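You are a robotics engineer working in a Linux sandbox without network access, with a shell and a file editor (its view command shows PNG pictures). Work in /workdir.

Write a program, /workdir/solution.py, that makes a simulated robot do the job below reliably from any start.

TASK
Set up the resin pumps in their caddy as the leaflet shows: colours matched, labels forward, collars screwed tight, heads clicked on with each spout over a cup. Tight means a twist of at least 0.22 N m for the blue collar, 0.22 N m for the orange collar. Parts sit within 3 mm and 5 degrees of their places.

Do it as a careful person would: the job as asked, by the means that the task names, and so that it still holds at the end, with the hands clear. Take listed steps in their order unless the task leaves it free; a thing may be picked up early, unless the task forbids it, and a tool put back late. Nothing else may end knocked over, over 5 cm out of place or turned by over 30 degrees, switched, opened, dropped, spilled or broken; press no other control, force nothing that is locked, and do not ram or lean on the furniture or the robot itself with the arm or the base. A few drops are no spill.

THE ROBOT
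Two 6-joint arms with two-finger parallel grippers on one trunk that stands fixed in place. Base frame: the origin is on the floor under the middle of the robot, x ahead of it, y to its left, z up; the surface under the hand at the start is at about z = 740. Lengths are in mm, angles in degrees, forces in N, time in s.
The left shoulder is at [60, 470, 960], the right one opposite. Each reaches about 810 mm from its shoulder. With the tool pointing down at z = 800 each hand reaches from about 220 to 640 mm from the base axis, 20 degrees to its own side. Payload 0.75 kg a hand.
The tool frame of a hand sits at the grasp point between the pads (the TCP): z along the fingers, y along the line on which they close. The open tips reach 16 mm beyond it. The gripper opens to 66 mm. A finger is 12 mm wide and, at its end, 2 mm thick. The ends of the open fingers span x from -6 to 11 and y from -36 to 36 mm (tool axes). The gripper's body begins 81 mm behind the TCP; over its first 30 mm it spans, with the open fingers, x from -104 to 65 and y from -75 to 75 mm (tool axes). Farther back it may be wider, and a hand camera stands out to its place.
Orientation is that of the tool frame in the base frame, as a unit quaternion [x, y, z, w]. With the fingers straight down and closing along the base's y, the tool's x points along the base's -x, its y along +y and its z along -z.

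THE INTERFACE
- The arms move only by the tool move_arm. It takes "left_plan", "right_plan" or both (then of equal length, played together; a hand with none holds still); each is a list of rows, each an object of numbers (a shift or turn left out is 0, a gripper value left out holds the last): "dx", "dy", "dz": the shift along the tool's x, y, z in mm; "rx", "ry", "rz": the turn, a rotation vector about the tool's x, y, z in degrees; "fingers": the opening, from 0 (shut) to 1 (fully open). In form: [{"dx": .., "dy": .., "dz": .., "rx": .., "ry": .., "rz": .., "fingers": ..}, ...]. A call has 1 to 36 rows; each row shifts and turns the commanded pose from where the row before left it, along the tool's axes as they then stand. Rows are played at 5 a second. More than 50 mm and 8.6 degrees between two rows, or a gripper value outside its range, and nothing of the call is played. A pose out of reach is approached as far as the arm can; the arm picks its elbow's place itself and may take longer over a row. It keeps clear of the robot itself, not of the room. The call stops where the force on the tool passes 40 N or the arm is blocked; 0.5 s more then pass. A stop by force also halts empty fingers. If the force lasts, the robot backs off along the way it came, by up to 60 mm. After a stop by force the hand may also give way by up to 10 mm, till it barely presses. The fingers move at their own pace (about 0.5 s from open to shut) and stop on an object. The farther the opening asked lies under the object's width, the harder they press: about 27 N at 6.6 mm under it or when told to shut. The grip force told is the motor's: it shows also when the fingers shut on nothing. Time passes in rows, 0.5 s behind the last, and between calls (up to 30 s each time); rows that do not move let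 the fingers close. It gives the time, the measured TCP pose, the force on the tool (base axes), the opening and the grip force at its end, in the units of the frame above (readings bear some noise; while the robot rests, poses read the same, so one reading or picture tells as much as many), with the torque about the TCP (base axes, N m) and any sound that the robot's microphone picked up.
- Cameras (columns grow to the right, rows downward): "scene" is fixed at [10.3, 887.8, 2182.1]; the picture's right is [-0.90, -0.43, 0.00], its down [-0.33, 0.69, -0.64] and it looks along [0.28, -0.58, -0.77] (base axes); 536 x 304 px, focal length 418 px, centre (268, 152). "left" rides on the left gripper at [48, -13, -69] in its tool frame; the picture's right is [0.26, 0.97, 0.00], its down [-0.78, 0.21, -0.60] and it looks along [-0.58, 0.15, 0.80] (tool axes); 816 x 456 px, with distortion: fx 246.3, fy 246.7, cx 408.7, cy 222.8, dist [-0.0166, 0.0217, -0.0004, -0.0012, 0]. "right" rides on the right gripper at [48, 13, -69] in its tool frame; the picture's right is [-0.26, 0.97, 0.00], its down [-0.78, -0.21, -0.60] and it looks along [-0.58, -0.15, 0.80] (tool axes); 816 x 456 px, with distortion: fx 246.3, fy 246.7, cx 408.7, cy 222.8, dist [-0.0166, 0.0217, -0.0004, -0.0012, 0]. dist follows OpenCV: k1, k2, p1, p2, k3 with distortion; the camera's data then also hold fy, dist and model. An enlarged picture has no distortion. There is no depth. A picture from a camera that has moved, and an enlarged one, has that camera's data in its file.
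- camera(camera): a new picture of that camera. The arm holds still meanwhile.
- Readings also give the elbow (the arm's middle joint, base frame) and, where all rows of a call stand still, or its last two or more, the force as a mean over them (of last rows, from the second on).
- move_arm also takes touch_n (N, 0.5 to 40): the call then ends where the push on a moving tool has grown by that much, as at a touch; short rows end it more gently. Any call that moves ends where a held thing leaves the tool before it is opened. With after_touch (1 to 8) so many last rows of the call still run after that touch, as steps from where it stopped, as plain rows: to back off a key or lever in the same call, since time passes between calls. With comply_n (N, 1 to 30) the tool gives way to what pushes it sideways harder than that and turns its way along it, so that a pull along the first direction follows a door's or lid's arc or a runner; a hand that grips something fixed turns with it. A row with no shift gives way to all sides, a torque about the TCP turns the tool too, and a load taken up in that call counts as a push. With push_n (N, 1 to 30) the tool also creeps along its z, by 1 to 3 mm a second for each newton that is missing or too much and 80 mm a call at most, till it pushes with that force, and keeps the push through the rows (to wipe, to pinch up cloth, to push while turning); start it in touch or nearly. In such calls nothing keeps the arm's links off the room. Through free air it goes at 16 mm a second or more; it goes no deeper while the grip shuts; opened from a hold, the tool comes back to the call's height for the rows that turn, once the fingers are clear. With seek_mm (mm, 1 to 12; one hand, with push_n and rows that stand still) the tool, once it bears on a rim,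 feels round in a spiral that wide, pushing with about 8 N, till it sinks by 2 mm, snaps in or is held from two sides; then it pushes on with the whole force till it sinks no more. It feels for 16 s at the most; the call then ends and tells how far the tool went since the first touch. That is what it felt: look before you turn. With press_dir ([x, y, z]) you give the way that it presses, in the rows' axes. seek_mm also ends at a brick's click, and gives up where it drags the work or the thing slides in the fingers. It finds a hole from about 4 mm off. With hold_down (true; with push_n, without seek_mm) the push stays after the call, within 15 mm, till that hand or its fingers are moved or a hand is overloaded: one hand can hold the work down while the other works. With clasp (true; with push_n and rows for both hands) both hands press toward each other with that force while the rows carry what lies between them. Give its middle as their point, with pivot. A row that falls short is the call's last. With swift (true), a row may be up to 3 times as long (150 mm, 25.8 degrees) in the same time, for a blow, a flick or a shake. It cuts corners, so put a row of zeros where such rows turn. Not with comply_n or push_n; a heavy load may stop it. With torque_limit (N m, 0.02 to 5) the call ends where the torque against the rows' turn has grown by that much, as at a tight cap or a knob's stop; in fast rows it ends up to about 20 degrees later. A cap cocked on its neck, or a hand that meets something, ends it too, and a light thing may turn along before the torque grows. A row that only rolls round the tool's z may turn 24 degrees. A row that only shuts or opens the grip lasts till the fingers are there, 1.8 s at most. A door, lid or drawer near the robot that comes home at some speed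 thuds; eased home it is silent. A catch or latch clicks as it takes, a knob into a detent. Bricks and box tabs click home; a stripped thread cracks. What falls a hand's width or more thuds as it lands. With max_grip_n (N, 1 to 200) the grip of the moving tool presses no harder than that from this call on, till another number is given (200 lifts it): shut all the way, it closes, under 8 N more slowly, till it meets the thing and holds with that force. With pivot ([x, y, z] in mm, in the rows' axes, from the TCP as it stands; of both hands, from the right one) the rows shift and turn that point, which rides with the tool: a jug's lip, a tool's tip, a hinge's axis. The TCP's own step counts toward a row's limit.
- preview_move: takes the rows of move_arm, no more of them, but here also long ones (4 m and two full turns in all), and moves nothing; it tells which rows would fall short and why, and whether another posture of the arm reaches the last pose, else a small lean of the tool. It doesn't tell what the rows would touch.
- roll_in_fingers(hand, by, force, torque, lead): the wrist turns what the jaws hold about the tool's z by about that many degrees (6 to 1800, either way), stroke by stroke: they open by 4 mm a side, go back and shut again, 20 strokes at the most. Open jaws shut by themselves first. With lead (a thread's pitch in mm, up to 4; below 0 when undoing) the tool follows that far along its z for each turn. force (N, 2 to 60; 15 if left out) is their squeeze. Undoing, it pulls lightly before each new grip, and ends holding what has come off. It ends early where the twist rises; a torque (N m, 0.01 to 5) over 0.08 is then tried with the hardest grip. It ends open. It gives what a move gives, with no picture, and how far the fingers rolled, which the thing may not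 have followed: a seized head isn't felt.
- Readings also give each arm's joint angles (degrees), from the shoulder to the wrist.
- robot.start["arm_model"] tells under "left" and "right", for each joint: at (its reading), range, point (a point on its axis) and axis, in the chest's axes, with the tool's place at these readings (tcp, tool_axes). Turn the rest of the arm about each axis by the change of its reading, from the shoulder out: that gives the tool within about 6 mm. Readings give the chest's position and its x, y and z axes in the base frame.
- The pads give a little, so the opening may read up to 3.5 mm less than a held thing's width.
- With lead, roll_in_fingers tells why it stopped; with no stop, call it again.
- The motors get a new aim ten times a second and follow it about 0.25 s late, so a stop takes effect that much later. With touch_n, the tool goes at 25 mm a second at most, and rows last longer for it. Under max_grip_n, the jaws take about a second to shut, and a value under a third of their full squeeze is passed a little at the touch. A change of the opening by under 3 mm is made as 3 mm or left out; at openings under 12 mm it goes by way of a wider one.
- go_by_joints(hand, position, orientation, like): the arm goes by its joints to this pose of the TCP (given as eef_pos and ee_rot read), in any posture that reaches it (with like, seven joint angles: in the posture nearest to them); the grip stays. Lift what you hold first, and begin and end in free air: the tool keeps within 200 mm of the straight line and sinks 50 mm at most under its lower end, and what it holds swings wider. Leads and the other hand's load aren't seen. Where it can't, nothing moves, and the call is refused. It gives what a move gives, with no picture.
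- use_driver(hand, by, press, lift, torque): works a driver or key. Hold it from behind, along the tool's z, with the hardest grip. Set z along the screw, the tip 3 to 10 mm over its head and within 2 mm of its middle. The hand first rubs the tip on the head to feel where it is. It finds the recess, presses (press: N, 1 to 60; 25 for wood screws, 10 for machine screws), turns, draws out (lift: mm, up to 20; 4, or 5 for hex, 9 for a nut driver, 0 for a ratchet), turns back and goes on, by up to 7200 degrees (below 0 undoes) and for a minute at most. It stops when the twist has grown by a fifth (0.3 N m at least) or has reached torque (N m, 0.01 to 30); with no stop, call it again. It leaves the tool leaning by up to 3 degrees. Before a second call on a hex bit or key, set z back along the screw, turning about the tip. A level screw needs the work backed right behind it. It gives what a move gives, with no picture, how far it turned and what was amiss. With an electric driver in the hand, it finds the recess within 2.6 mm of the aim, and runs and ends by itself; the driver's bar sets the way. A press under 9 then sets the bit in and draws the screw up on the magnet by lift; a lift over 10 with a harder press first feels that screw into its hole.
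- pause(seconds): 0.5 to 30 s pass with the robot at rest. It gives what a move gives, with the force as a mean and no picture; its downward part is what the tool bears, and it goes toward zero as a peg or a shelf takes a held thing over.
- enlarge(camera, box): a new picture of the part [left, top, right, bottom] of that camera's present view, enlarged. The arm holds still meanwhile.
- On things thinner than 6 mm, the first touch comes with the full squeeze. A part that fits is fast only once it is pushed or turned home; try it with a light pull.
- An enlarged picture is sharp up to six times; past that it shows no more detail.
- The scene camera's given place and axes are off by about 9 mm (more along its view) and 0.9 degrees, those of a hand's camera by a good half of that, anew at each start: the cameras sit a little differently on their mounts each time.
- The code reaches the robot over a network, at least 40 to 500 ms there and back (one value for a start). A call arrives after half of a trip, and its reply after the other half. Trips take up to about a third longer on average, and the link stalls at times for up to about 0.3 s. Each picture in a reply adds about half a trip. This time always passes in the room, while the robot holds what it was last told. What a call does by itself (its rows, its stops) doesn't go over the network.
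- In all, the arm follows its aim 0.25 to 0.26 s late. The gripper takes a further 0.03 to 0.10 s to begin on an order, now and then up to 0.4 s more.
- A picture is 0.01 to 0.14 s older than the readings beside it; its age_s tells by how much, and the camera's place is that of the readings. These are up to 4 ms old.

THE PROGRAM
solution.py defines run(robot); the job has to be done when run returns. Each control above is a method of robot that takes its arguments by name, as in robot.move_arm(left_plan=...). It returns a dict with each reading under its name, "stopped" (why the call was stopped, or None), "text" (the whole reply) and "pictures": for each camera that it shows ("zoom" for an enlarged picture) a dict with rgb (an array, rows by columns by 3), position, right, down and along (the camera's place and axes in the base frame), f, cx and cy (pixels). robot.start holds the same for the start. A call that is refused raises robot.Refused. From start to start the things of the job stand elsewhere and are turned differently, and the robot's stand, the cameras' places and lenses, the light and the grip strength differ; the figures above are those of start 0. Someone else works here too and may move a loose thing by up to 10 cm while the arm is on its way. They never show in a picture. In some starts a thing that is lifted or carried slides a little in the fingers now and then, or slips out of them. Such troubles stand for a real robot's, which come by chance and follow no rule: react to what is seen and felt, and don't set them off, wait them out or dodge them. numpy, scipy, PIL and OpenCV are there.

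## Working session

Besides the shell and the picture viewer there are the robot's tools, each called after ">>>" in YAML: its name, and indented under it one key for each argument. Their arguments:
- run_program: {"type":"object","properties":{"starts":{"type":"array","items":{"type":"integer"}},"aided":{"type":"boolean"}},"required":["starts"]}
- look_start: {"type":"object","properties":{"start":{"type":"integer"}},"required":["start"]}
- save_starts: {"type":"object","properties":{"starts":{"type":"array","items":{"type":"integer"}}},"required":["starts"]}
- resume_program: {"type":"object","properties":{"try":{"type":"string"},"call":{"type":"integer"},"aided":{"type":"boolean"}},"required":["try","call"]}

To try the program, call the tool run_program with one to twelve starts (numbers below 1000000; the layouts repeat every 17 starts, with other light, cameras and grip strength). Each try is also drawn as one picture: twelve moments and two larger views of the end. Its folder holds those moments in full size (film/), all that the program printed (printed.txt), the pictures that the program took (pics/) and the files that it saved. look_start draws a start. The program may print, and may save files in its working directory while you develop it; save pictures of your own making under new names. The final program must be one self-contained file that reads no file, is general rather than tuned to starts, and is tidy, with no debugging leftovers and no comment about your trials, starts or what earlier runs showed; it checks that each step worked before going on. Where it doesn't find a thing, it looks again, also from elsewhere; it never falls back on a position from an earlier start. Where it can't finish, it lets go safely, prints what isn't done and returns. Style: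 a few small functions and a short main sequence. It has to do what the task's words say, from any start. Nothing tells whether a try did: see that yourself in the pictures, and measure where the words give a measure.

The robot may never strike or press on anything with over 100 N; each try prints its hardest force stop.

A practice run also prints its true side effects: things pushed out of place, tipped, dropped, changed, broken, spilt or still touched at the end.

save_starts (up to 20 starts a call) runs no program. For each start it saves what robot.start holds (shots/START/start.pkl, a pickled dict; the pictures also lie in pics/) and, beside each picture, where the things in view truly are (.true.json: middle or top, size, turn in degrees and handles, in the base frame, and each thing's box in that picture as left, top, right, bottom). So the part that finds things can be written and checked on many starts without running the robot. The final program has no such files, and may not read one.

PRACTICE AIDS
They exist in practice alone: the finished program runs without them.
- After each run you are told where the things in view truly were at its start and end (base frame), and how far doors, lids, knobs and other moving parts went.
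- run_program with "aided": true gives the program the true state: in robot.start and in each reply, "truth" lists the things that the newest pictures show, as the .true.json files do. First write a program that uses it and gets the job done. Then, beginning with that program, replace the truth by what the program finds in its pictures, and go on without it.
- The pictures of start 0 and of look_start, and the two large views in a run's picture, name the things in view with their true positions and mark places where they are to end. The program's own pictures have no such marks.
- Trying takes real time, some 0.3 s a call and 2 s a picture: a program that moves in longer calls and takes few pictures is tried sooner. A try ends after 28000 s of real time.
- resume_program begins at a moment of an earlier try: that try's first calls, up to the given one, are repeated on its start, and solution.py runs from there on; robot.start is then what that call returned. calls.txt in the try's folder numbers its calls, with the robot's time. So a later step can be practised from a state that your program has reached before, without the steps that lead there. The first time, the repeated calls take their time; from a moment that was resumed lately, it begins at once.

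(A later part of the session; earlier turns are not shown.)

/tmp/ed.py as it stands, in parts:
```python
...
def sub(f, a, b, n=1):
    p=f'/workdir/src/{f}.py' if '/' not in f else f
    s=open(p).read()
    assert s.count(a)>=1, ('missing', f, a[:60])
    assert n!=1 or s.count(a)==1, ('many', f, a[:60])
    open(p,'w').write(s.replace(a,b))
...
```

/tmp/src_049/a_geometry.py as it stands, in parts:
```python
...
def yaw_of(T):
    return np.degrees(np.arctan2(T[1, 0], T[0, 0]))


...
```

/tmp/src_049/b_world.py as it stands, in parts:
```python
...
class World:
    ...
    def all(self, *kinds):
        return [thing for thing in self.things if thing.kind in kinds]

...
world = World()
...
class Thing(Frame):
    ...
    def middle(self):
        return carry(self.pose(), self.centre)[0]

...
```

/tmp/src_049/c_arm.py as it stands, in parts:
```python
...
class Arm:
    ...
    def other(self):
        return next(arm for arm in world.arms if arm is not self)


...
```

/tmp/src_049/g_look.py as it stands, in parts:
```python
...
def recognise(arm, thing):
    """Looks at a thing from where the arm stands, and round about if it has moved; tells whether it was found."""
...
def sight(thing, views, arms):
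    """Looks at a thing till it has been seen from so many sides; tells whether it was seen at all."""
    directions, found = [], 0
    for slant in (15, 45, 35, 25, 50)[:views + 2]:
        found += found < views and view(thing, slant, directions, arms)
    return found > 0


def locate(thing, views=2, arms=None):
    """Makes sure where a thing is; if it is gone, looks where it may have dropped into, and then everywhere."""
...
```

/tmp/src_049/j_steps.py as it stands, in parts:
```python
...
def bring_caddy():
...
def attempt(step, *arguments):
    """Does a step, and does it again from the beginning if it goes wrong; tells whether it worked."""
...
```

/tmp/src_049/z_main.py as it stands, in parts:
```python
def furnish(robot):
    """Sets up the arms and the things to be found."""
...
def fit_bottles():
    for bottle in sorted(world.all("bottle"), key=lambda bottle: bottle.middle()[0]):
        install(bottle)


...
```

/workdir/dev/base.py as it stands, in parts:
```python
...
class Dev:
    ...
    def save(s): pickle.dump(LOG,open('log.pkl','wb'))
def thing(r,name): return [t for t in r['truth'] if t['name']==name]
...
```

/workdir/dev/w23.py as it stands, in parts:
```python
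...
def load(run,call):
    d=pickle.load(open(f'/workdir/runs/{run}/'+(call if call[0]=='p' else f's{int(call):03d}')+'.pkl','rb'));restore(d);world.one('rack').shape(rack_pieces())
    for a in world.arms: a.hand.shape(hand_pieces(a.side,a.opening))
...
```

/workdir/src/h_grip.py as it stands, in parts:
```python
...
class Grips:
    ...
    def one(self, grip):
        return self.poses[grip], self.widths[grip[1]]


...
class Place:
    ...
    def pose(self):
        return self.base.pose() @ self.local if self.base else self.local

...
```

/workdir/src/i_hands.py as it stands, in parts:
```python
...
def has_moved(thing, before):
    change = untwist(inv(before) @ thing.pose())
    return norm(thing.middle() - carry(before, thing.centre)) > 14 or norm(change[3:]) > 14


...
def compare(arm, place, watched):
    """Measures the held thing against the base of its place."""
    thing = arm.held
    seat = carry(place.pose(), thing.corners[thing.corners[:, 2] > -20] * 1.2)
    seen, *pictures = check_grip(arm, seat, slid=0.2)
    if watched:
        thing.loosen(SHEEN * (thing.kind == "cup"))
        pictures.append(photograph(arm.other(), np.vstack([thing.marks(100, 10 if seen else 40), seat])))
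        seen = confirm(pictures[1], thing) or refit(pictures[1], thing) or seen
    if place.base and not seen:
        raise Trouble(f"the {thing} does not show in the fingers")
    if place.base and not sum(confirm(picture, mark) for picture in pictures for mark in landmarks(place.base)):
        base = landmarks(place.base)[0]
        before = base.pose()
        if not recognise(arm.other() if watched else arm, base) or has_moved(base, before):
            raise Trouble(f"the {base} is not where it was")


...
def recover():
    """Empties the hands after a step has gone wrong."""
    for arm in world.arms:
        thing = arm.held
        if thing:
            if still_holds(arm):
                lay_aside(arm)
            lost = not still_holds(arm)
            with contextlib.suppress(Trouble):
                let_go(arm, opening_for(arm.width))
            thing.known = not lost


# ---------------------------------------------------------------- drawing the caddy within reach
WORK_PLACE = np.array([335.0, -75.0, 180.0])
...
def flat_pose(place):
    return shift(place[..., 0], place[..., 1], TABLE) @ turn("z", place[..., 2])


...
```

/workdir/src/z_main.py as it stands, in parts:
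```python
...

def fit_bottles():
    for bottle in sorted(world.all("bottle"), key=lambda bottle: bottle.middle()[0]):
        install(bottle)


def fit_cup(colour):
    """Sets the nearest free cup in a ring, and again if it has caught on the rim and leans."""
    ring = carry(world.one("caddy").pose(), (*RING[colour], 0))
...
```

```bash
cd /workdir; ls runs | tail -20; ls runs/050_start5106 | head -30; cat dev/hook.py; cat dev/mkres; cat build.sh
```

```text
049_start3407
049_start3408
049_start3410
049_start3411
049_start3413
049_start3415
049_start3416
050_start5105
050_start5106
050_start5107
050_start5108
050_start5109
050_start5110
050_start5111
050_start5112
050_start5113
050_start5114
050_start5115
050_start5116
051_start5106
calls.txt
film
film.png
pics
printed.txt
solution.py

# ======================= development hooks (not part of the final program)
import pickle, time, traceback, sys
np.set_printoptions(precision=1, suppress=True, linewidth=200)
DEV = dict(log=open("log.txt", "w"), n=0, truth={}, t0=time.time(), time=0, calls=0)
def log(*a):
    print(f"[{DEV['calls']} t{DEV['time']:.0f}]", *a, file=DEV["log"], flush=True)
def snapshot():
    out = []
    for f in world.frames:
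        d = {k: v for k, v in f.__dict__.items() if k in ("local", "known", "colour", "kind", "errors", "readings", "to_joints", "leftover", "opening", "grey", "labels", "name", "width", "lead", "play", "fast", "taken_from")}
        d["parent"] = world.frames.index(f.parent) if getattr(f, "parent", None) else None
        d["held"] = world.frames.index(f.held) if getattr(f, "held", None) else None
        out.append(d)
    return dict(frames=out, P=world.covariance.astype(np.float64), truth=dict(DEV["truth"]))
class Spy:
    def __init__(s, robot):
        s.robot, s.start, s.Refused = robot, robot.start, robot.Refused
        s.keep(robot.start)
    def keep(s, r):
        ts = r.get("truth") or []
        for name in {t["name"] for t in ts}:
            new = [t for t in ts if t["name"] == name]
            if name == "dosing cup" and len(new) == 1:
                old = DEV["truth"].get(name, [])
                new += sorted(old, key=lambda t: -norm(np.subtract(t["centre"], new[0]["centre"])))[:len(old) > 1 or (len(old) == 1 and norm(np.subtract(old[0]["centre"], new[0]["centre"])) > 30)]
            DEV["truth"][name] = new
    def __getattr__(s, name):
        def call(**k):
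            r = getattr(s.robot, name)(**k)
            if name == "preview_move":
                DEV["calls"] += 0; log("    preview", r["text"][:90]); return r
            DEV["calls"] += 1; DEV["time"] = r.get("time", DEV["time"]); s.keep(r); DEV["reply"] = r
            DEV.setdefault("all", []).append((name, k, {a: b for a, b in r.items() if a not in ("pictures", "truth")}))
            if name != "enlarge":
                h = k.get("hand") or ("left" if "left_plan" in k else "right")
                extra = " | ".join(l for l in r["text"].split("\n") if not l.startswith(("time", "left_", "right_", "chest", "picture", "scene", "Picture")) and "joints allow" not in l and "stops so far" not in l)[:700]
                log("   ", name, h, len(k.get(h + "_plan", ())), {a: b for a, b in k.items() if "plan" not in a}, r[h + "_eef_pos"], "F", r[h + "_force"], "w", r[h + "_gripper_width"], f"Tz {world.arms[h == 'right'].pose()[:3, 2] @ r[h + '_ft_torque']:.2f} q6 {r[h + '_joint angles'][6]}" * (DEV.get("tz", 0)), extra)
            return r
        return call
_photograph = photograph
def photograph(arm, points):
    p = _photograph(arm, points); DEV["n"] += 1; p.n = DEV["n"]
    d = DEV["reply"]["pictures"]["zoom"]
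    pickle.dump(dict(snapshot(), jpg=cv2.imencode(".jpg", np.ascontiguousarray(d["rgb"][..., ::-1]), [cv2.IMWRITE_JPEG_QUALITY, 96, cv2.IMWRITE_JPEG_SAMPLING_FACTOR, cv2.IMWRITE_JPEG_SAMPLING_FACTOR_444])[1], f=p.f, centre=p.centre, arm=arm.name, call=DEV["calls"]), open(f"p{p.n:03d}.pkl", "wb"))
    log("PIC", p.n, arm.name, "f", round(p.f))
    return p
TRUE_NAME = {"caddy": "pump caddy", "rack": "pump board", "board": "bottle board", "leaflet": "leaflet", "cup": "dosing cup", "blue cup": "dosing cup", "orange cup": "dosing cup", "blue bottle": "square resin bottle", "orange bottle": "square hardener bottle", "blue head": "blue pump head", "orange head": "orange pump head"}
def truth_error(thing, T=None):
    T = thing.pose() if T is None else T
    names = ["square resin bottle", "square hardener bottle"] if str(thing) == "bottle" else [TRUE_NAME.get(str(thing), str(thing))]
    ts = [t for n in names for t in DEV["truth"].get(n, [])]
    if not ts: return ""
    m = carry(T, thing.centre)[0]; t = min(ts, key=lambda t: norm(m - t["centre"]))
    return f"err {m - t['centre']} tilt {angle_between(T[:3, 2], UP):.0f}/{t['tilt']} yaw {yaw_of(T):.0f}/{t['yaw']:.0f}"
_fine = fine_step
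def fine_step(arm, point, move, *a, **k):
    if not k: log("      fine", np.array(move), f"z {carry(arm.pose(), point)[0, 2]:.1f}")
    return _fine(arm, point, move, *a, **k)
_fuse = World.fuse
def fuse(self, residual, noise):
    fit = getattr(residual, "__self__", None)
    if fit is None: return _fuse(self, residual, noise)
    s = fit.surprise(); _fuse(self, residual, noise)
    if fit.thing.kind != "hand": log("  fused", fit.thing, f"q {fit.quality:.2f} seen {fit.seen:.2f} chi {s:.0f}", truth_error(fit.thing))
World.fuse = fuse
def traced(name):
    f = globals()[name]
    def g(*a, **k):
        show = lambda v: getattr(v, "name", None) or (str(v) if isinstance(v, (Thing, str, int, float)) else "")
        t = time.process_time()
        if name in MARK: pickle.dump(snapshot(), open(f"s{DEV['calls']:03d}.pkl", "wb"))
        if name != "settle": log(">>", name, *[show(v) for v in a])
        try: r = f(*a, **k)
        except Trouble as e:
            log("!!", name, e); raise
        if name == "plan_transfer" and r[1] is None: log("<< plan none")
        elif name == "plan_transfer": log("<< plan", round(r[0], 1), r[1].arm.name, describe(r[1].grips, r[2]), r[3] and describe(r[1].grips, r[3]), r[4].pose()[:3, 3], f"cpu {time.process_time() - t:.1f}")
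        elif name in ("ease_down", "settle", "refit"): log("<<", name, r if r is None else round(r, 1))
        return r
    globals()[name] = g
_misplacement, _spin, _vague, _recover = misplacement, spin, size_up, recover
def misplacement(thing, place):
    r = _misplacement(thing, place); log("SITS", thing, np.array(r)); return r
def spin(arm, angle, pace, sink=0.0, **k):
    a = arm.readings[5]; r = _spin(arm, angle, pace, sink, **k)
    if k: log("ROLL", round(arm.readings[5] - a), k["torque_limit"], r)
    return r
def size_up(arm, place, directions):
    r = _vague(arm, place, directions); log("SITS vague", arm.held, vagueness(arm.held, place.base)); return r
def recover():
    if not isinstance(sys.exc_info()[1], Trouble): log("\n" + traceback.format_exc())
    return _recover()
def describe(g, k):
    T = g.poses[k]; return f"w{g.widths[k[1]]} h{k[0] * 15} lean{angle_between(T[:3, 2], -UP) * (1 if T[2, 0] < 0 else -1):.0f} at{T[:3, 3]}"
MARK = ("bring_caddy", "install", "tighten", "click_on", "aim_spout")
for name in MARK + ("plan_transfer", "pick_up", "hand_over", "set_down", "locate", "let_go", "settle", "recover", "ease_down", "wiggle", "call_watcher", "refit", "drag_caddy", "scan", "draw_out"):
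    if name in globals(): traced(name)
def resume(robot, path):
    """world as it was at a mark of an earlier try"""
    robot.start["pictures"] = dict(robot.start.get("pictures") or {})
    for n in ("left", "right"):
        if n not in robot.start["pictures"]: robot.start["pictures"][n] = dict(rgb=np.zeros((456, 816, 3), np.uint8), f=246.3, cx=408.7, cy=222.8)
    furnish(robot); d = pickle.loads(path)
    for p in world.all("pump"): p.seats[world.one("rack")] = shift(*RACK_HOLE[p.colour])
    for f, v in zip(world.frames, d["frames"]):
        v = dict(v); p, h = v.pop("parent"), v.pop("held"); f.__dict__.update(v)
        if isinstance(f, Arm): f.held = world.frames[h] if h else None; f.true_pose = None; f.hand.shape(hand_pieces(f.side, f.opening))
        else: f.parent = world.frames[p] if p is not None else None
    world.covariance = d["P"].copy(); world.one("rack").shape(rack_pieces()); DEV["truth"].update(d["truth"])
    for b in world.all("bottle"): b.shape(bottle_pieces(*label_of(b)))
    for arm in world.arms:
        if arm.name + "_joint angles" in robot.start: arm.note(robot.start)
_run = run
def run(robot):
    try: _run(Spy(robot))
    except Exception:
        log(traceback.format_exc()); print(traceback.format_exc()[-900:])
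    pickle.dump(snapshot(), open("end.pkl", "wb")); pickle.dump((DEV.get("all"), {a: b for a, b in robot.start.items() if a != "pictures"}), open("calls.pkl", "wb"))
    log("real", round(time.time() - DEV["t0"]), "cpu", round(time.process_time()))
#!/bin/bash
# mkres RUN CALL|pNNN main.py : dev build that resumes from the mark at that call (or the state at a picture)
cd /workdir; python3 - "$@" <<'P'
import sys,base64,zlib,pickle
run,call,main=sys.argv[1:4]
d=pickle.load(open(f'runs/{run}/'+(call if call[0]=='p' else f's{int(call):03d}')+'.pkl','rb'));d.pop('jpg',0)
b=base64.b64encode(zlib.compress(pickle.dumps(d))).decode()
open('/tmp/res_main.py','w').write(f'\nimport base64, zlib\nSTATE = zlib.decompress(base64.b64decode("{b}"))\n'+open(main).read())
P
./build.sh dev /tmp/res_main.py
#!/bin/bash
# ./build.sh            final program;  ./build.sh dev [main.py]  with hooks
cd /workdir
if [ -z "$1" ]; then cat src/*.py > solution.py
elif [ -n "$2" ]; then cat src/*.py $2 dev/hook.py > solution.py
else cat src/*.py dev/hook.py > solution.py; fi
python3 -m py_compile solution.py && wc -l solution.py
```

View /workdir/runs/050_start5106/film.png

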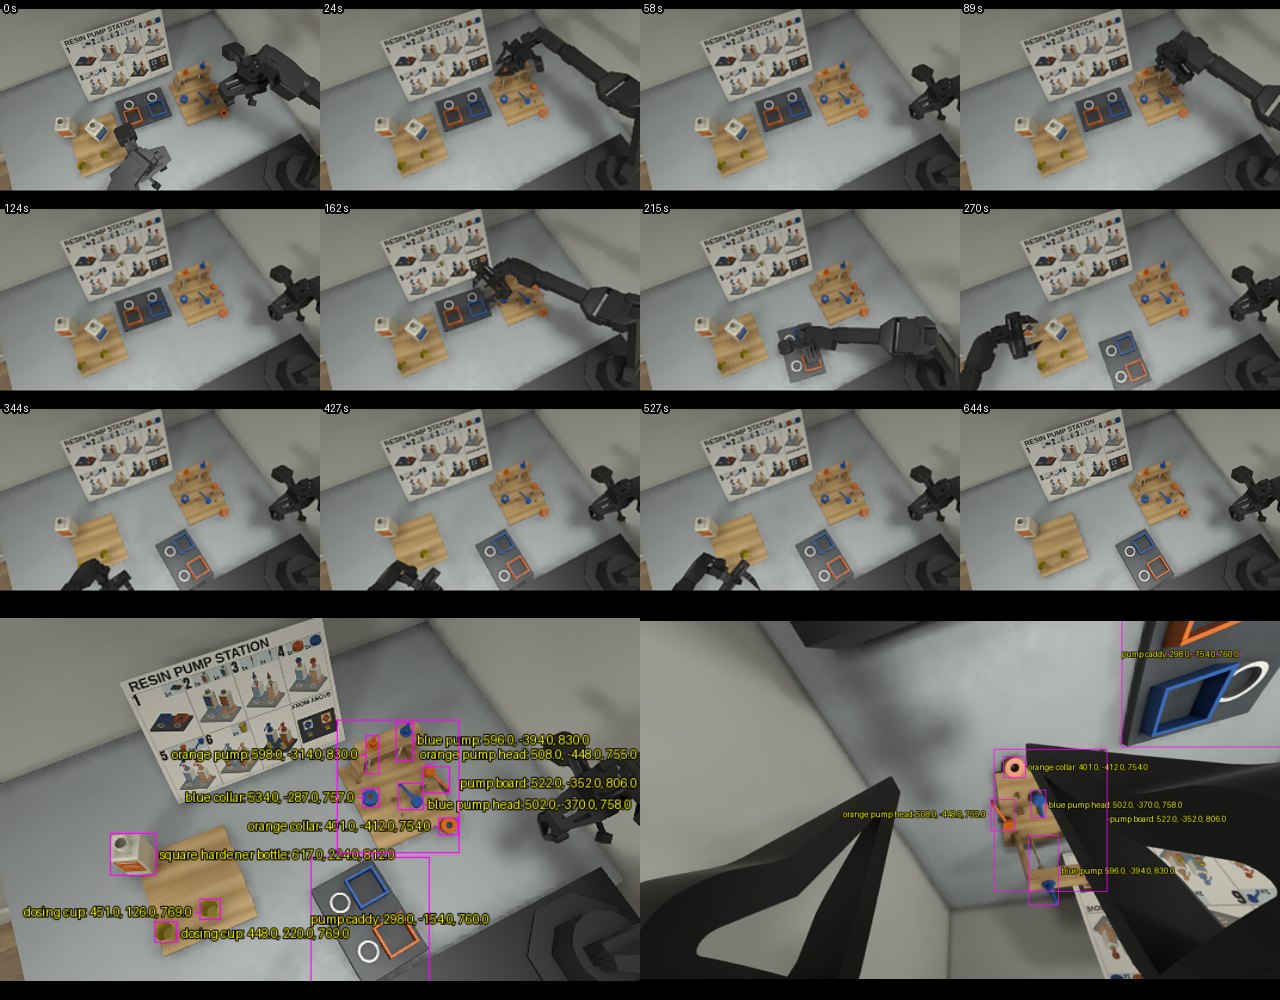

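```bash
cd /workdir; cat runs/050_start5106/printed.txt; ls runs/050_start5106/pics | wc -l; ls runs/050_start5106/pics | head -150 | tr '\n' ' '; grep -n ">> install" runs/051_start5106/log.txt; ls runs/051_start5106/*.pkl | grep "/s" | tr '\n' ' '
```

```text
the caddy is not where it was
the caddy is not where it was
the caddy is not where it was
the caddy is not where it was
the caddy is not where it was
the caddy is not where it was
Not done: bottles in their pockets, blue pump in its bottle, orange pump in its bottle, blue collar tight, orange collar tight, blue head clicked on, orange head clicked on, cup under the blue spout, cup under the orange spout, last look
250
000_left.json 000_left.png 000_right.json 000_right.png 000_scene.json 000_scene.png 002_zoom.json 002_zoom.png 005_zoom.json 005_zoom.png 008_zoom.json 008_zoom.png 010_zoom.json 010_zoom.png 013_zoom.json 013_zoom.png 016_zoom.json 016_zoom.png 019_zoom.json 019_zoom.png 023_zoom.json 023_zoom.png 025_zoom.json 025_zoom.png 028_zoom.json 028_zoom.png 030_zoom.json 030_zoom.png 034_zoom.json 034_zoom.png 037_zoom.json 037_zoom.png 039_zoom.json 039_zoom.png 042_zoom.json 042_zoom.png 044_zoom.json 044_zoom.png 047_zoom.json 047_zoom.png 049_zoom.json 049_zoom.png 052_zoom.json 052_zoom.png 054_zoom.json 054_zoom.png 058_zoom.json 058_zoom.png 062_zoom.json 062_zoom.png 066_zoom.json 066_zoom.png 068_zoom.json 068_zoom.png 072_zoom.json 072_zoom.png 074_zoom.json 074_zoom.png 077_zoom.json 077_zoom.png 079_zoom.json 079_zoom.png 083_zoom.json 083_zoom.png 085_zoom.json 085_zoom.png 088_zoom.json 088_zoom.png 090_zoom.json 090_zoom.png 094_zoom.json 094_zoom.png 097_zoom.json 097_zoom.png 101_zoom.json 101_zoom.png 118_zoom.json 118_zoom.png 122_zoom.json 122_zoom.png 124_zoom.json 124_zoom.png 140_zoom.json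 140_zoom.png 143_zoom.json 143_zoom.png 145_zoom.json 145_zoom.png 147_zoom.json 147_zoom.png 149_zoom.json 149_zoom.png 151_zoom.json 151_zoom.png 155_zoom.json 155_zoom.png 157_zoom.json 157_zoom.png 159_zoom.json 159_zoom.png 161_zoom.json 161_zoom.png 164_zoom.json 164_zoom.png 166_zoom.json 166_zoom.png 168_zoom.json 168_zoom.png 172_zoom.json 172_zoom.png 175_zoom.json 175_zoom.png 180_zoom.json 180_zoom.png 183_zoom.json 183_zoom.png 185_zoom.json 185_zoom.png 186_zoom.json 186_zoom.png 187_zoom.json 187_zoom.png 188_zoom.json 188_zoom.png 193_zoom.json 193_zoom.png 194_zoom.json 194_zoom.png 197_zoom.json 197_zoom.png 210_zoom.json 210_zoom.png 213_zoom.json 213_zoom.png 216_zoom.json 216_zoom.png 222_zoom.json 222_zoom.png 224_zoom.json 224_zoom.png 226_zoom.json 226_zoom.png 227_zoom.json 227_zoom.png 228_zoom.json 228_zoom.png 229_zoom.json 229_zoom.png 234_zoom.json 234_zoom.png 248:[127 t264] >> install bottle
350:[176 t353] >> install bottle
451:[223 t445] >> install blue pump blue
552:[269 t520] >> install orange pump orange
665:[322 t609] >> install blue collar blue
837:[414 t829] >> install orange collar orange
1012:[506 t1069] >> install blue head blue
1221:[604 t1238] >> install orange head orange
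1287:[633 t1287] >> install orange head orange
1426:[692 t1380] >> install blue cup blue
1527:[740 t1470] >> install orange cup orange
1648:[794 t1590] >> install blue cup blue
1663:[801 t1608] >> install orange cup orange
runs/051_start5106/s069.pkl runs/051_start5106/s127.pkl runs/051_start5106/s176.pkl runs/051_start5106/s223.pkl runs/051_start5106/s269.pkl runs/051_start5106/s322.pkl runs/051_start5106/s364.pkl runs/051_start5106/s414.pkl runs/051_start5106/s455.pkl runs/051_start5106/s506.pkl runs/051_start5106/s549.pkl runs/051_start5106/s587.pkl runs/051_start5106/s600.pkl runs/051_start5106/s604.pkl runs/051_start5106/s633.pkl runs/051_start5106/s670.pkl runs/051_start5106/s674.pkl runs/051_start5106/s688.pkl runs/051_start5106/s692.pkl runs/051_start5106/s740.pkl runs/051_start5106/s786.pkl runs/051_start5106/s790.pkl runs/051_start5106/s794.pkl runs/051_start5106/s801.pkl 
```

```bash
cd /workdir; python3 - <<'P'
from PIL import Image, ImageDraw
import glob
fs=[f for f in sorted(glob.glob('runs/050_start5106/pics/*_zoom.png')) if 155<=int(f.split('/')[-1][:3])<=230]
W=Image.new('RGB',(6*250,((len(fs)+5)//6)*200))
for i,f in enumerate(fs):
    im=Image.open(f).convert('RGB'); im.thumbnail((248,198)); ImageDraw.Draw(im).text((2,2),f.split('/')[-1][:3],fill=(255,0,0)); W.paste(im,(i%6*250,i//6*200))
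W.save('v/sheet5106.png')
P
sed -n 160,200p runs/050_start5106/calls.txt | cut -c1-150
```

```text
160 326.2 s move_arm
161 326.6 s enlarge
162 327.1 s enlarge
163 329.0 s move_arm
164 330.4 s move_arm
165 330.8 s enlarge
166 332.5 s move_arm
167 333.9 s move_arm
168 335.4 s move_arm
169 336.8 s move_arm
170 338.3 s move_arm
171 339.7 s move_arm
172 341.1 s move_arm
173 342.8 s move_arm
174 344.2 s move_arm
175 346.3 s move_arm
176 349.2 s move_arm
177 349.5 s enlarge
178 355.8 s move_arm
179 357.2 s move_arm
180 357.6 s enlarge
181 359.6 s move_arm
182 361.1 s move_arm
183 361.4 s enlarge
184 363.5 s move_arm
185 364.9 s move_arm
186 366.4 s move_arm
187 368.6 s move_arm
188 369.0 s enlarge
189 373.5 s move_arm
190 373.9 s enlarge
191 378.2 s move_arm
192 378.6 s enlarge
193 379.2 s enlarge
194 379.9 s enlarge
195 380.5 s enlarge
196 383.1 s move_arm
197 387.2 s move_arm
198 390.8 s move_arm
199 391.2 s enlarge
200 392.8 s move_arm
```

View /workdir/v/sheet5106.png

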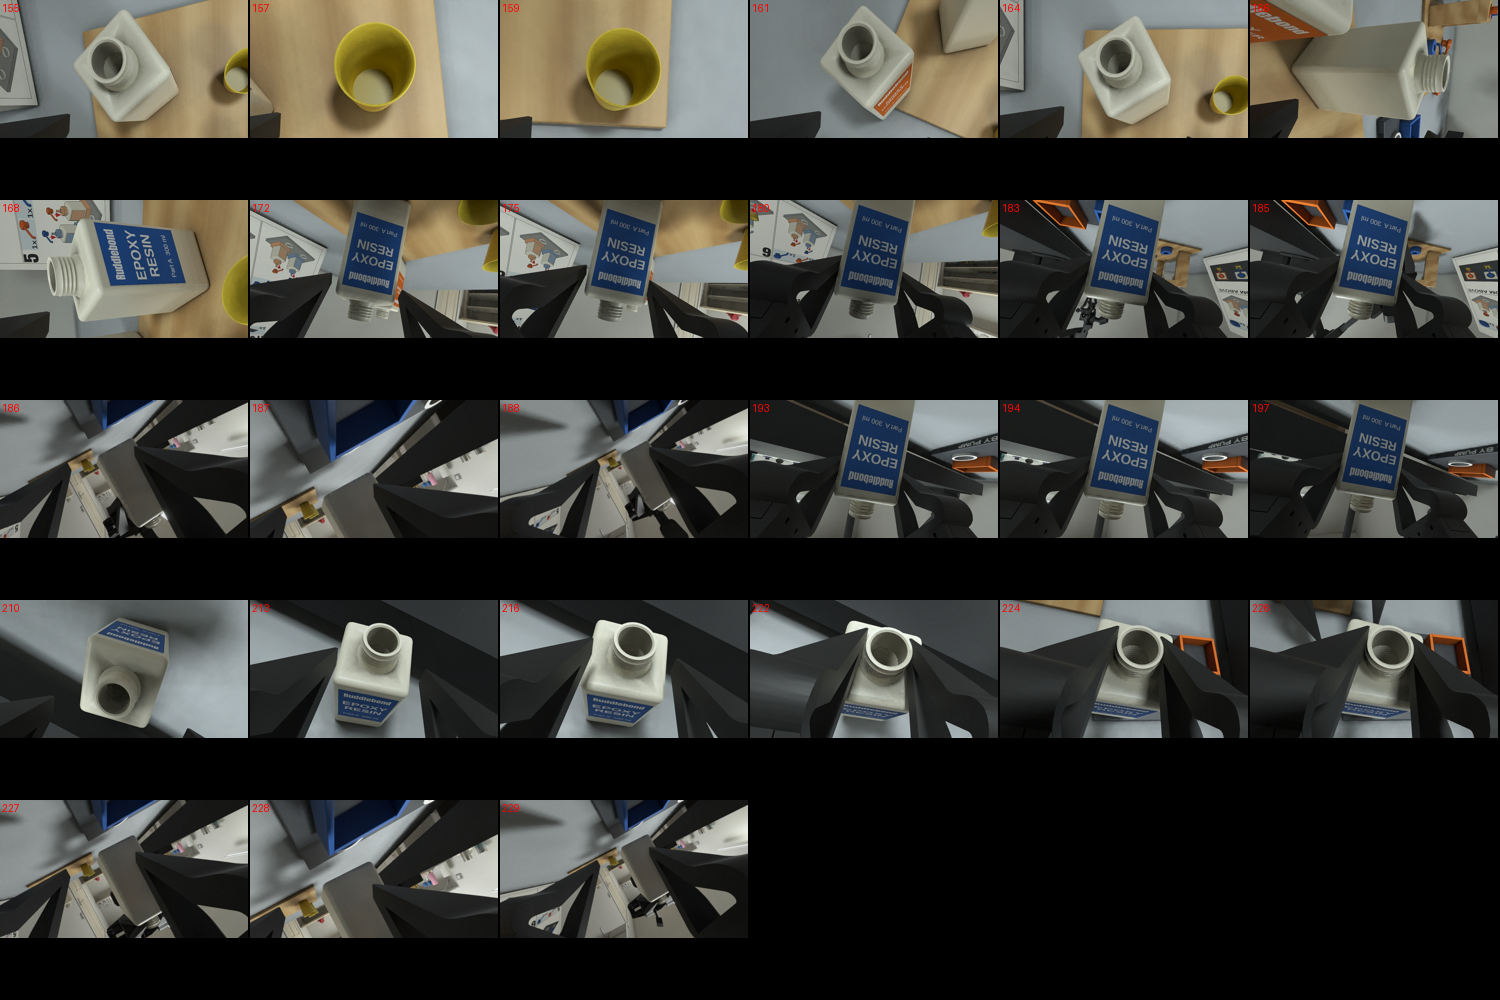

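```bash
cd /workdir; grep -l "is not where it was" runs/*/printed.txt | while read f; do echo "$f: $(grep 'is not where' $f | sort | uniq -c | tr '\n' ';')"; done; cat dev/ed.py; cat dev/brief; cat dev/lg
```

```text
runs/025_start2/printed.txt:       4 the caddy is not where it was;
runs/026_start10/printed.txt:       1 the blue collar is not where it was;
runs/026_start12/printed.txt:       1 the caddy is not where it was;
runs/026_start16/printed.txt:       1 the caddy is not where it was;
runs/026_start4/printed.txt:       1 the caddy is not where it was;
runs/026_start9/printed.txt:       1 the caddy is not where it was;
runs/028_start38/printed.txt:       1 the blue collar is not where it was;
runs/028_start39/printed.txt:       1 the caddy is not where it was;
runs/028_start46/printed.txt:       1 the orange pump is not where it was;
runs/029_start42/printed.txt:       1 the caddy is not where it was;
runs/033_start36/printed.txt:       1 the caddy is not where it was;
runs/033_start41/printed.txt:       1 the orange cup is not where it was;
runs/038_start51/printed.txt:       1 the orange cup is not where it was;
runs/038_start63/printed.txt:       1 the blue bottle is not where it was;
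runs/038_start67/printed.txt:       1 the blue head is not where it was;
runs/039_start68/printed.txt:       2 the blue cup is not where it was;
runs/039_start69/printed.txt:       1 the caddy is not where it was;
runs/039_start71/printed.txt:       1 the orange head is not where it was;
runs/039_start74/printed.txt:       1 the caddy is not where it was;
runs/043_start42/printed.txt:       1 the caddy is not where it was;
runs/043_start87/printed.txt:       1 the orange collar is not where it was;
runs/044_start103/printed.txt:       1 the caddy is not where it was;
runs/044_start107/printed.txt:       1 the caddy is not where it was;      1 the orange head is not where it was;
runs/045_start98/printed.txt:       1 the blue cup is not where it was;
runs/046_start1705/printed.txt:       1 the orange head is not where it was;
runs/046_start1732/printed.txt:       1 the orange head is not where it was;
runs/049_start3401/printed.txt:       1 the caddy is not where it was;
runs/049_start3403/printed.txt:       1 the orange head is not where it was;
runs/049_start3411/printed.txt:       1 the caddy is not where it was;
runs/050_start5105/printed.txt:       1 the blue bottle is not where it was;      1 the caddy is not where it was;
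runs/050_start5106/printed.txt:       6 the caddy is not where it was;
import sys
def sub(f, a, b, n=1):
    p=f'/workdir/src/{f}.py' if '/' not in f else f
    s=open(p).read()
    assert s.count(a)>=1, ('missing', f, a[:60])
    assert n!=1 or s.count(a)==1, ('many', f, a[:60])
    open(p,'w').write(s.replace(a,b))
def between(f, a, b, new):
    """replace from start of a up to (not including) b; b=None: to the end"""
    p=f'/workdir/src/{f}.py'; s=open(p).read(); i=s.index(a); j=s.index(b,i+1) if b else len(s)
    open(p,'w').write(s[:i]+new+s[j:])
#!/usr/bin/env python3
"""one line per try: only what was out of the ordinary"""
import sys,glob,re
for d in sorted(glob.glob(f'/workdir/runs/{sys.argv[1]}*')):
    out=[];cur=None;plans=0;eases=0;drags=0
    try: L=open(d+'/log.txt').read().split('\n')
    except FileNotFoundError: continue
    for l in L:
        m=re.match(r'\[(\d+) t\d+\] (.*)',l)
        if not m: 
            if l.startswith('Traceback'): out.append('TRACEBACK')
            continue
        n,s=m.groups()
        if s.startswith('>> install'): plans=0
        if s.startswith('>> drag_caddy'): drags+=1
        if s.startswith('>> plan_transfer'): cur=s[17:]
        if s.startswith('<< plan'):
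            plans+=1
            if plans>1 or 'none' in s: out.append(f'[{n}] replan {cur}')
        if s.startswith('>> set_down'): eases=0
        if s.startswith('>> click_on'): eases=-9
        if s.startswith('<< ease_down'):
            eases+=1
            if eases>1: out.append(f'[{n}] again {cur}')
        if s.startswith('!!') and (not out or s.split(' ',2)[2] not in out[-1]): out.append(f'[{n}] {s}')
        if s.startswith('>> draw_out'): out.append(f'[{n}] {s}')
        if 'passed its limit' in s or 'blocked' in s: out.append(f'[{n}] STOP '+(re.search(r'at \d+ N',s) or [s[-60:]])[0])
        if 'heard' in s and 'heard: snap' not in s: out.append(f'[{n}] '+s[s.index('heard'):][:40])
        if 'left the' in s or 'slipped' in s and not s.startswith('!!'): out.append(f'[{n}] LEFT')
        if s.startswith('real'): out.append(f'calls {n} drags {drags-1}')
    print(d.split('/')[-1],'; '.join(out))
#!/bin/bash
# lg run from to : compact log
awk -v a=${2:-0} -v b=${3:-99999} '{n=substr($1,2)+0} n>=a && n<=b' /workdir/runs/$1/log.txt | grep -v 'settle\|>> ease\|>> refit' | sed -e 's/ t[0-9]*\]/]/; s/move_arm //; s/  */ /g; s/\[ /[/g; s/ {} / /; s/ err / /; s/fused //' | cut -c1-${W:-170}
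```

```bash
cd /workdir; for r in 026_start12 026_start16 026_start4 026_start9 028_start39 029_start42 033_start36 039_start69 039_start74 043_start42 049_start3401 049_start3411 028_start46; do echo "== $r: $(grep -n 'not where it was' runs/$r/log.txt | head -1 | cut -c1-90) | last mark: $(grep -n '>> install\|>> bring_caddy\|not where it was' runs/$r/log.txt | grep -B1 -m1 'not where' | head -1 | cut -c1-60)"; done
```

```text
== 026_start12: 182:[91 t169] !! drag_caddy the caddy is not where it was | last mark: 142:[67 t123] >> bring_caddy
== 026_start16: 363:[200 t366] !! drag_caddy the caddy is not where it was | last mark: 328:[181 t340] >> bring_caddy
== 026_start4: 257:[135 t228] !! drag_caddy the caddy is not where it was | last mark: 136:[65 t121] >> bring_caddy
== 026_start9: 151:[73 t135] !! drag_caddy the caddy is not where it was | last mark: 140:[67 t124] >> bring_caddy
== 028_start39: 143:[70 t141] !! drag_caddy the caddy is not where it was | last mark: 131:[63 t128] >> bring_caddy
== 029_start42: 179:[88 t171] !! drag_caddy the caddy is not where it was | last mark: 142:[67 t127] >> bring_caddy
== 033_start36: 188:[94 t176] !! drag_caddy the caddy is not where it was | last mark: 145:[67 t128] >> bring_caddy
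== 039_start69: 242:[125 t233] !! drag_caddy the caddy is not where it was | last mark: 197:[97 t186] >> bring_caddy
== 039_start74: 184:[92 t182] !! drag_caddy the caddy is not where it was | last mark: 148:[71 t140] >> bring_caddy
== 043_start42: 153:[73 t139] !! drag_caddy the caddy is not where it was | last mark: 142:[67 t128] >> bring_caddy
== 049_start3401: 199:[98 t217] !! drag_caddy the caddy is not where it was | last mark: 185:[91 t205] >> bring_caddy
== 049_start3411: 177:[84 t167] !! drag_caddy the caddy is not where it was | last mark: 165:[77 t154] >> bring_caddy
== 028_start46: 613:[296 t579] !! pick_up the orange pump is not where it was | last mark: 593:[288 t565] >> install orange pump orange
```

```bash
cd /workdir; python3 - <<'P'
import sys; sys.path.insert(0,'dev')
from ed import *
sub('i_hands','''        if not recognise(arm.other() if watched else arm, base) or has_moved(base, before):
            raise''','''        if not recognise(arm.other() if watched else arm, base) or has_moved(base, before):
            sight(world.one("caddy"), 2, [arm.other()])
            raise''')
sub('i_hands','''    """Empties the hands after a step has gone wrong."""''','''    """Empties the hands after a step has gone wrong, and sees whether the caddy has been moved."""''')
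sub('i_hands','''            thing.known = not lost
''','''            thing.known = not lost
    locate(world.one("caddy"), 1)
''')
sub('z_main','''def fit_bottles():
    for bottle in sorted(world.all("bottle"), key=lambda bottle: bottle.middle()[0]):
''','''def fit_bottles():
    """Sets the bottles in their pockets; if someone has moved the empty caddy, it is first drawn back."""
    bottles, strayed = world.all("bottle"), norm(world.one("caddy").pose()[:2, 3] - WORK_PLACE[:2])
    if strayed > 50 and all(bottle.known and not bottle.parent for bottle in bottles):
        bring_caddy()
    for bottle in sorted(bottles, key=lambda bottle: bottle.middle()[0]):
''')
P
diff -r src /tmp/src_049
# how far from the work place does the caddy normally end?
python3 - <<'P'
import glob,pickle,numpy as np
r=[]
for f in sorted(glob.glob('/workdir/runs/04[3-9]_*/end.pkl')):
    d=pickle.load(open(f,'rb'))
    for fr in d['frames']:
        if fr.get('kind')=='caddy': r.append(np.round(fr['local'][:2,3]-(335,-75)))
r=np.array(r); print(len(r), np.sort(np.linalg.norm(r,axis=1)).round())
P
```

```text
diff -r src/i_hands.py /tmp/src_049/i_hands.py
116d115
<             sight(world.one("caddy"), 2, [arm.other()])
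322c321
<     """Empties the hands after a step has gone wrong, and sees whether the caddy has been moved."""
---
>     """Empties the hands after a step has gone wrong."""
332d330
<     locate(world.one("caddy"), 1)
diff -r src/z_main.py /tmp/src_049/z_main.py
14,18c14
<     """Sets the bottles in their pockets; if someone has moved the empty caddy, it is first drawn back."""
<     bottles, strayed = world.all("bottle"), norm(world.one("caddy").pose()[:2, 3] - WORK_PLACE[:2])
<     if strayed > 50 and all(bottle.known and not bottle.parent for bottle in bottles):
<         bring_caddy()
<     for bottle in sorted(bottles, key=lambda bottle: bottle.middle()[0]):
---
>     for bottle in sorted(world.all("bottle"), key=lambda bottle: bottle.middle()[0]):
50 [ 1.  1.  2.  2.  2.  3.  5.  5.  5.  5.  5.  6.  6.  6.  6.  6.  6.  7.
  8.  8.  8.  9.  9.  9.  9.  9. 10. 10. 11. 11. 11. 11. 11. 12. 12. 13.
 13. 13. 13. 13. 13. 14. 14. 14. 16. 17. 17. 17. 23. 25.]
```

```bash
cd /workdir; sed -i 's/if strayed > 50 and/if strayed > 40 and/' src/z_main.py
cat > dev/m_moved.py <<'P'

def run(robot):
    furnish(robot)
    draw = np.random.default_rng(int(abs(robot.start["left_eef_pos"][0]) * 10 + abs(robot.start["right_eef_pos"][1]) * 10))
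    a, d = draw.uniform(0, 2 * np.pi), draw.uniform(60, 100)
    off = np.array([max(d * np.cos(a), -40), d * np.sin(a), draw.uniform(-10, 10)])
    attempt(survey)
    WORK_PLACE[:] += off
    attempt(bring_caddy)
    WORK_PLACE[:] -= off
    caddy = world.one("caddy")
    print("really at", caddy.pose()[:2, 3], yaw_of(caddy.pose()))
    caddy.local = flat_pose(WORK_PLACE.copy())
    print("bottles", attempt(fit_bottles), caddy.pose()[:2, 3], yaw_of(caddy.pose()))
    for arm in world.arms:
        attempt(park, arm)
P
./build.sh dev dev/m_moved.py
```

```text
2610 solution.py
```

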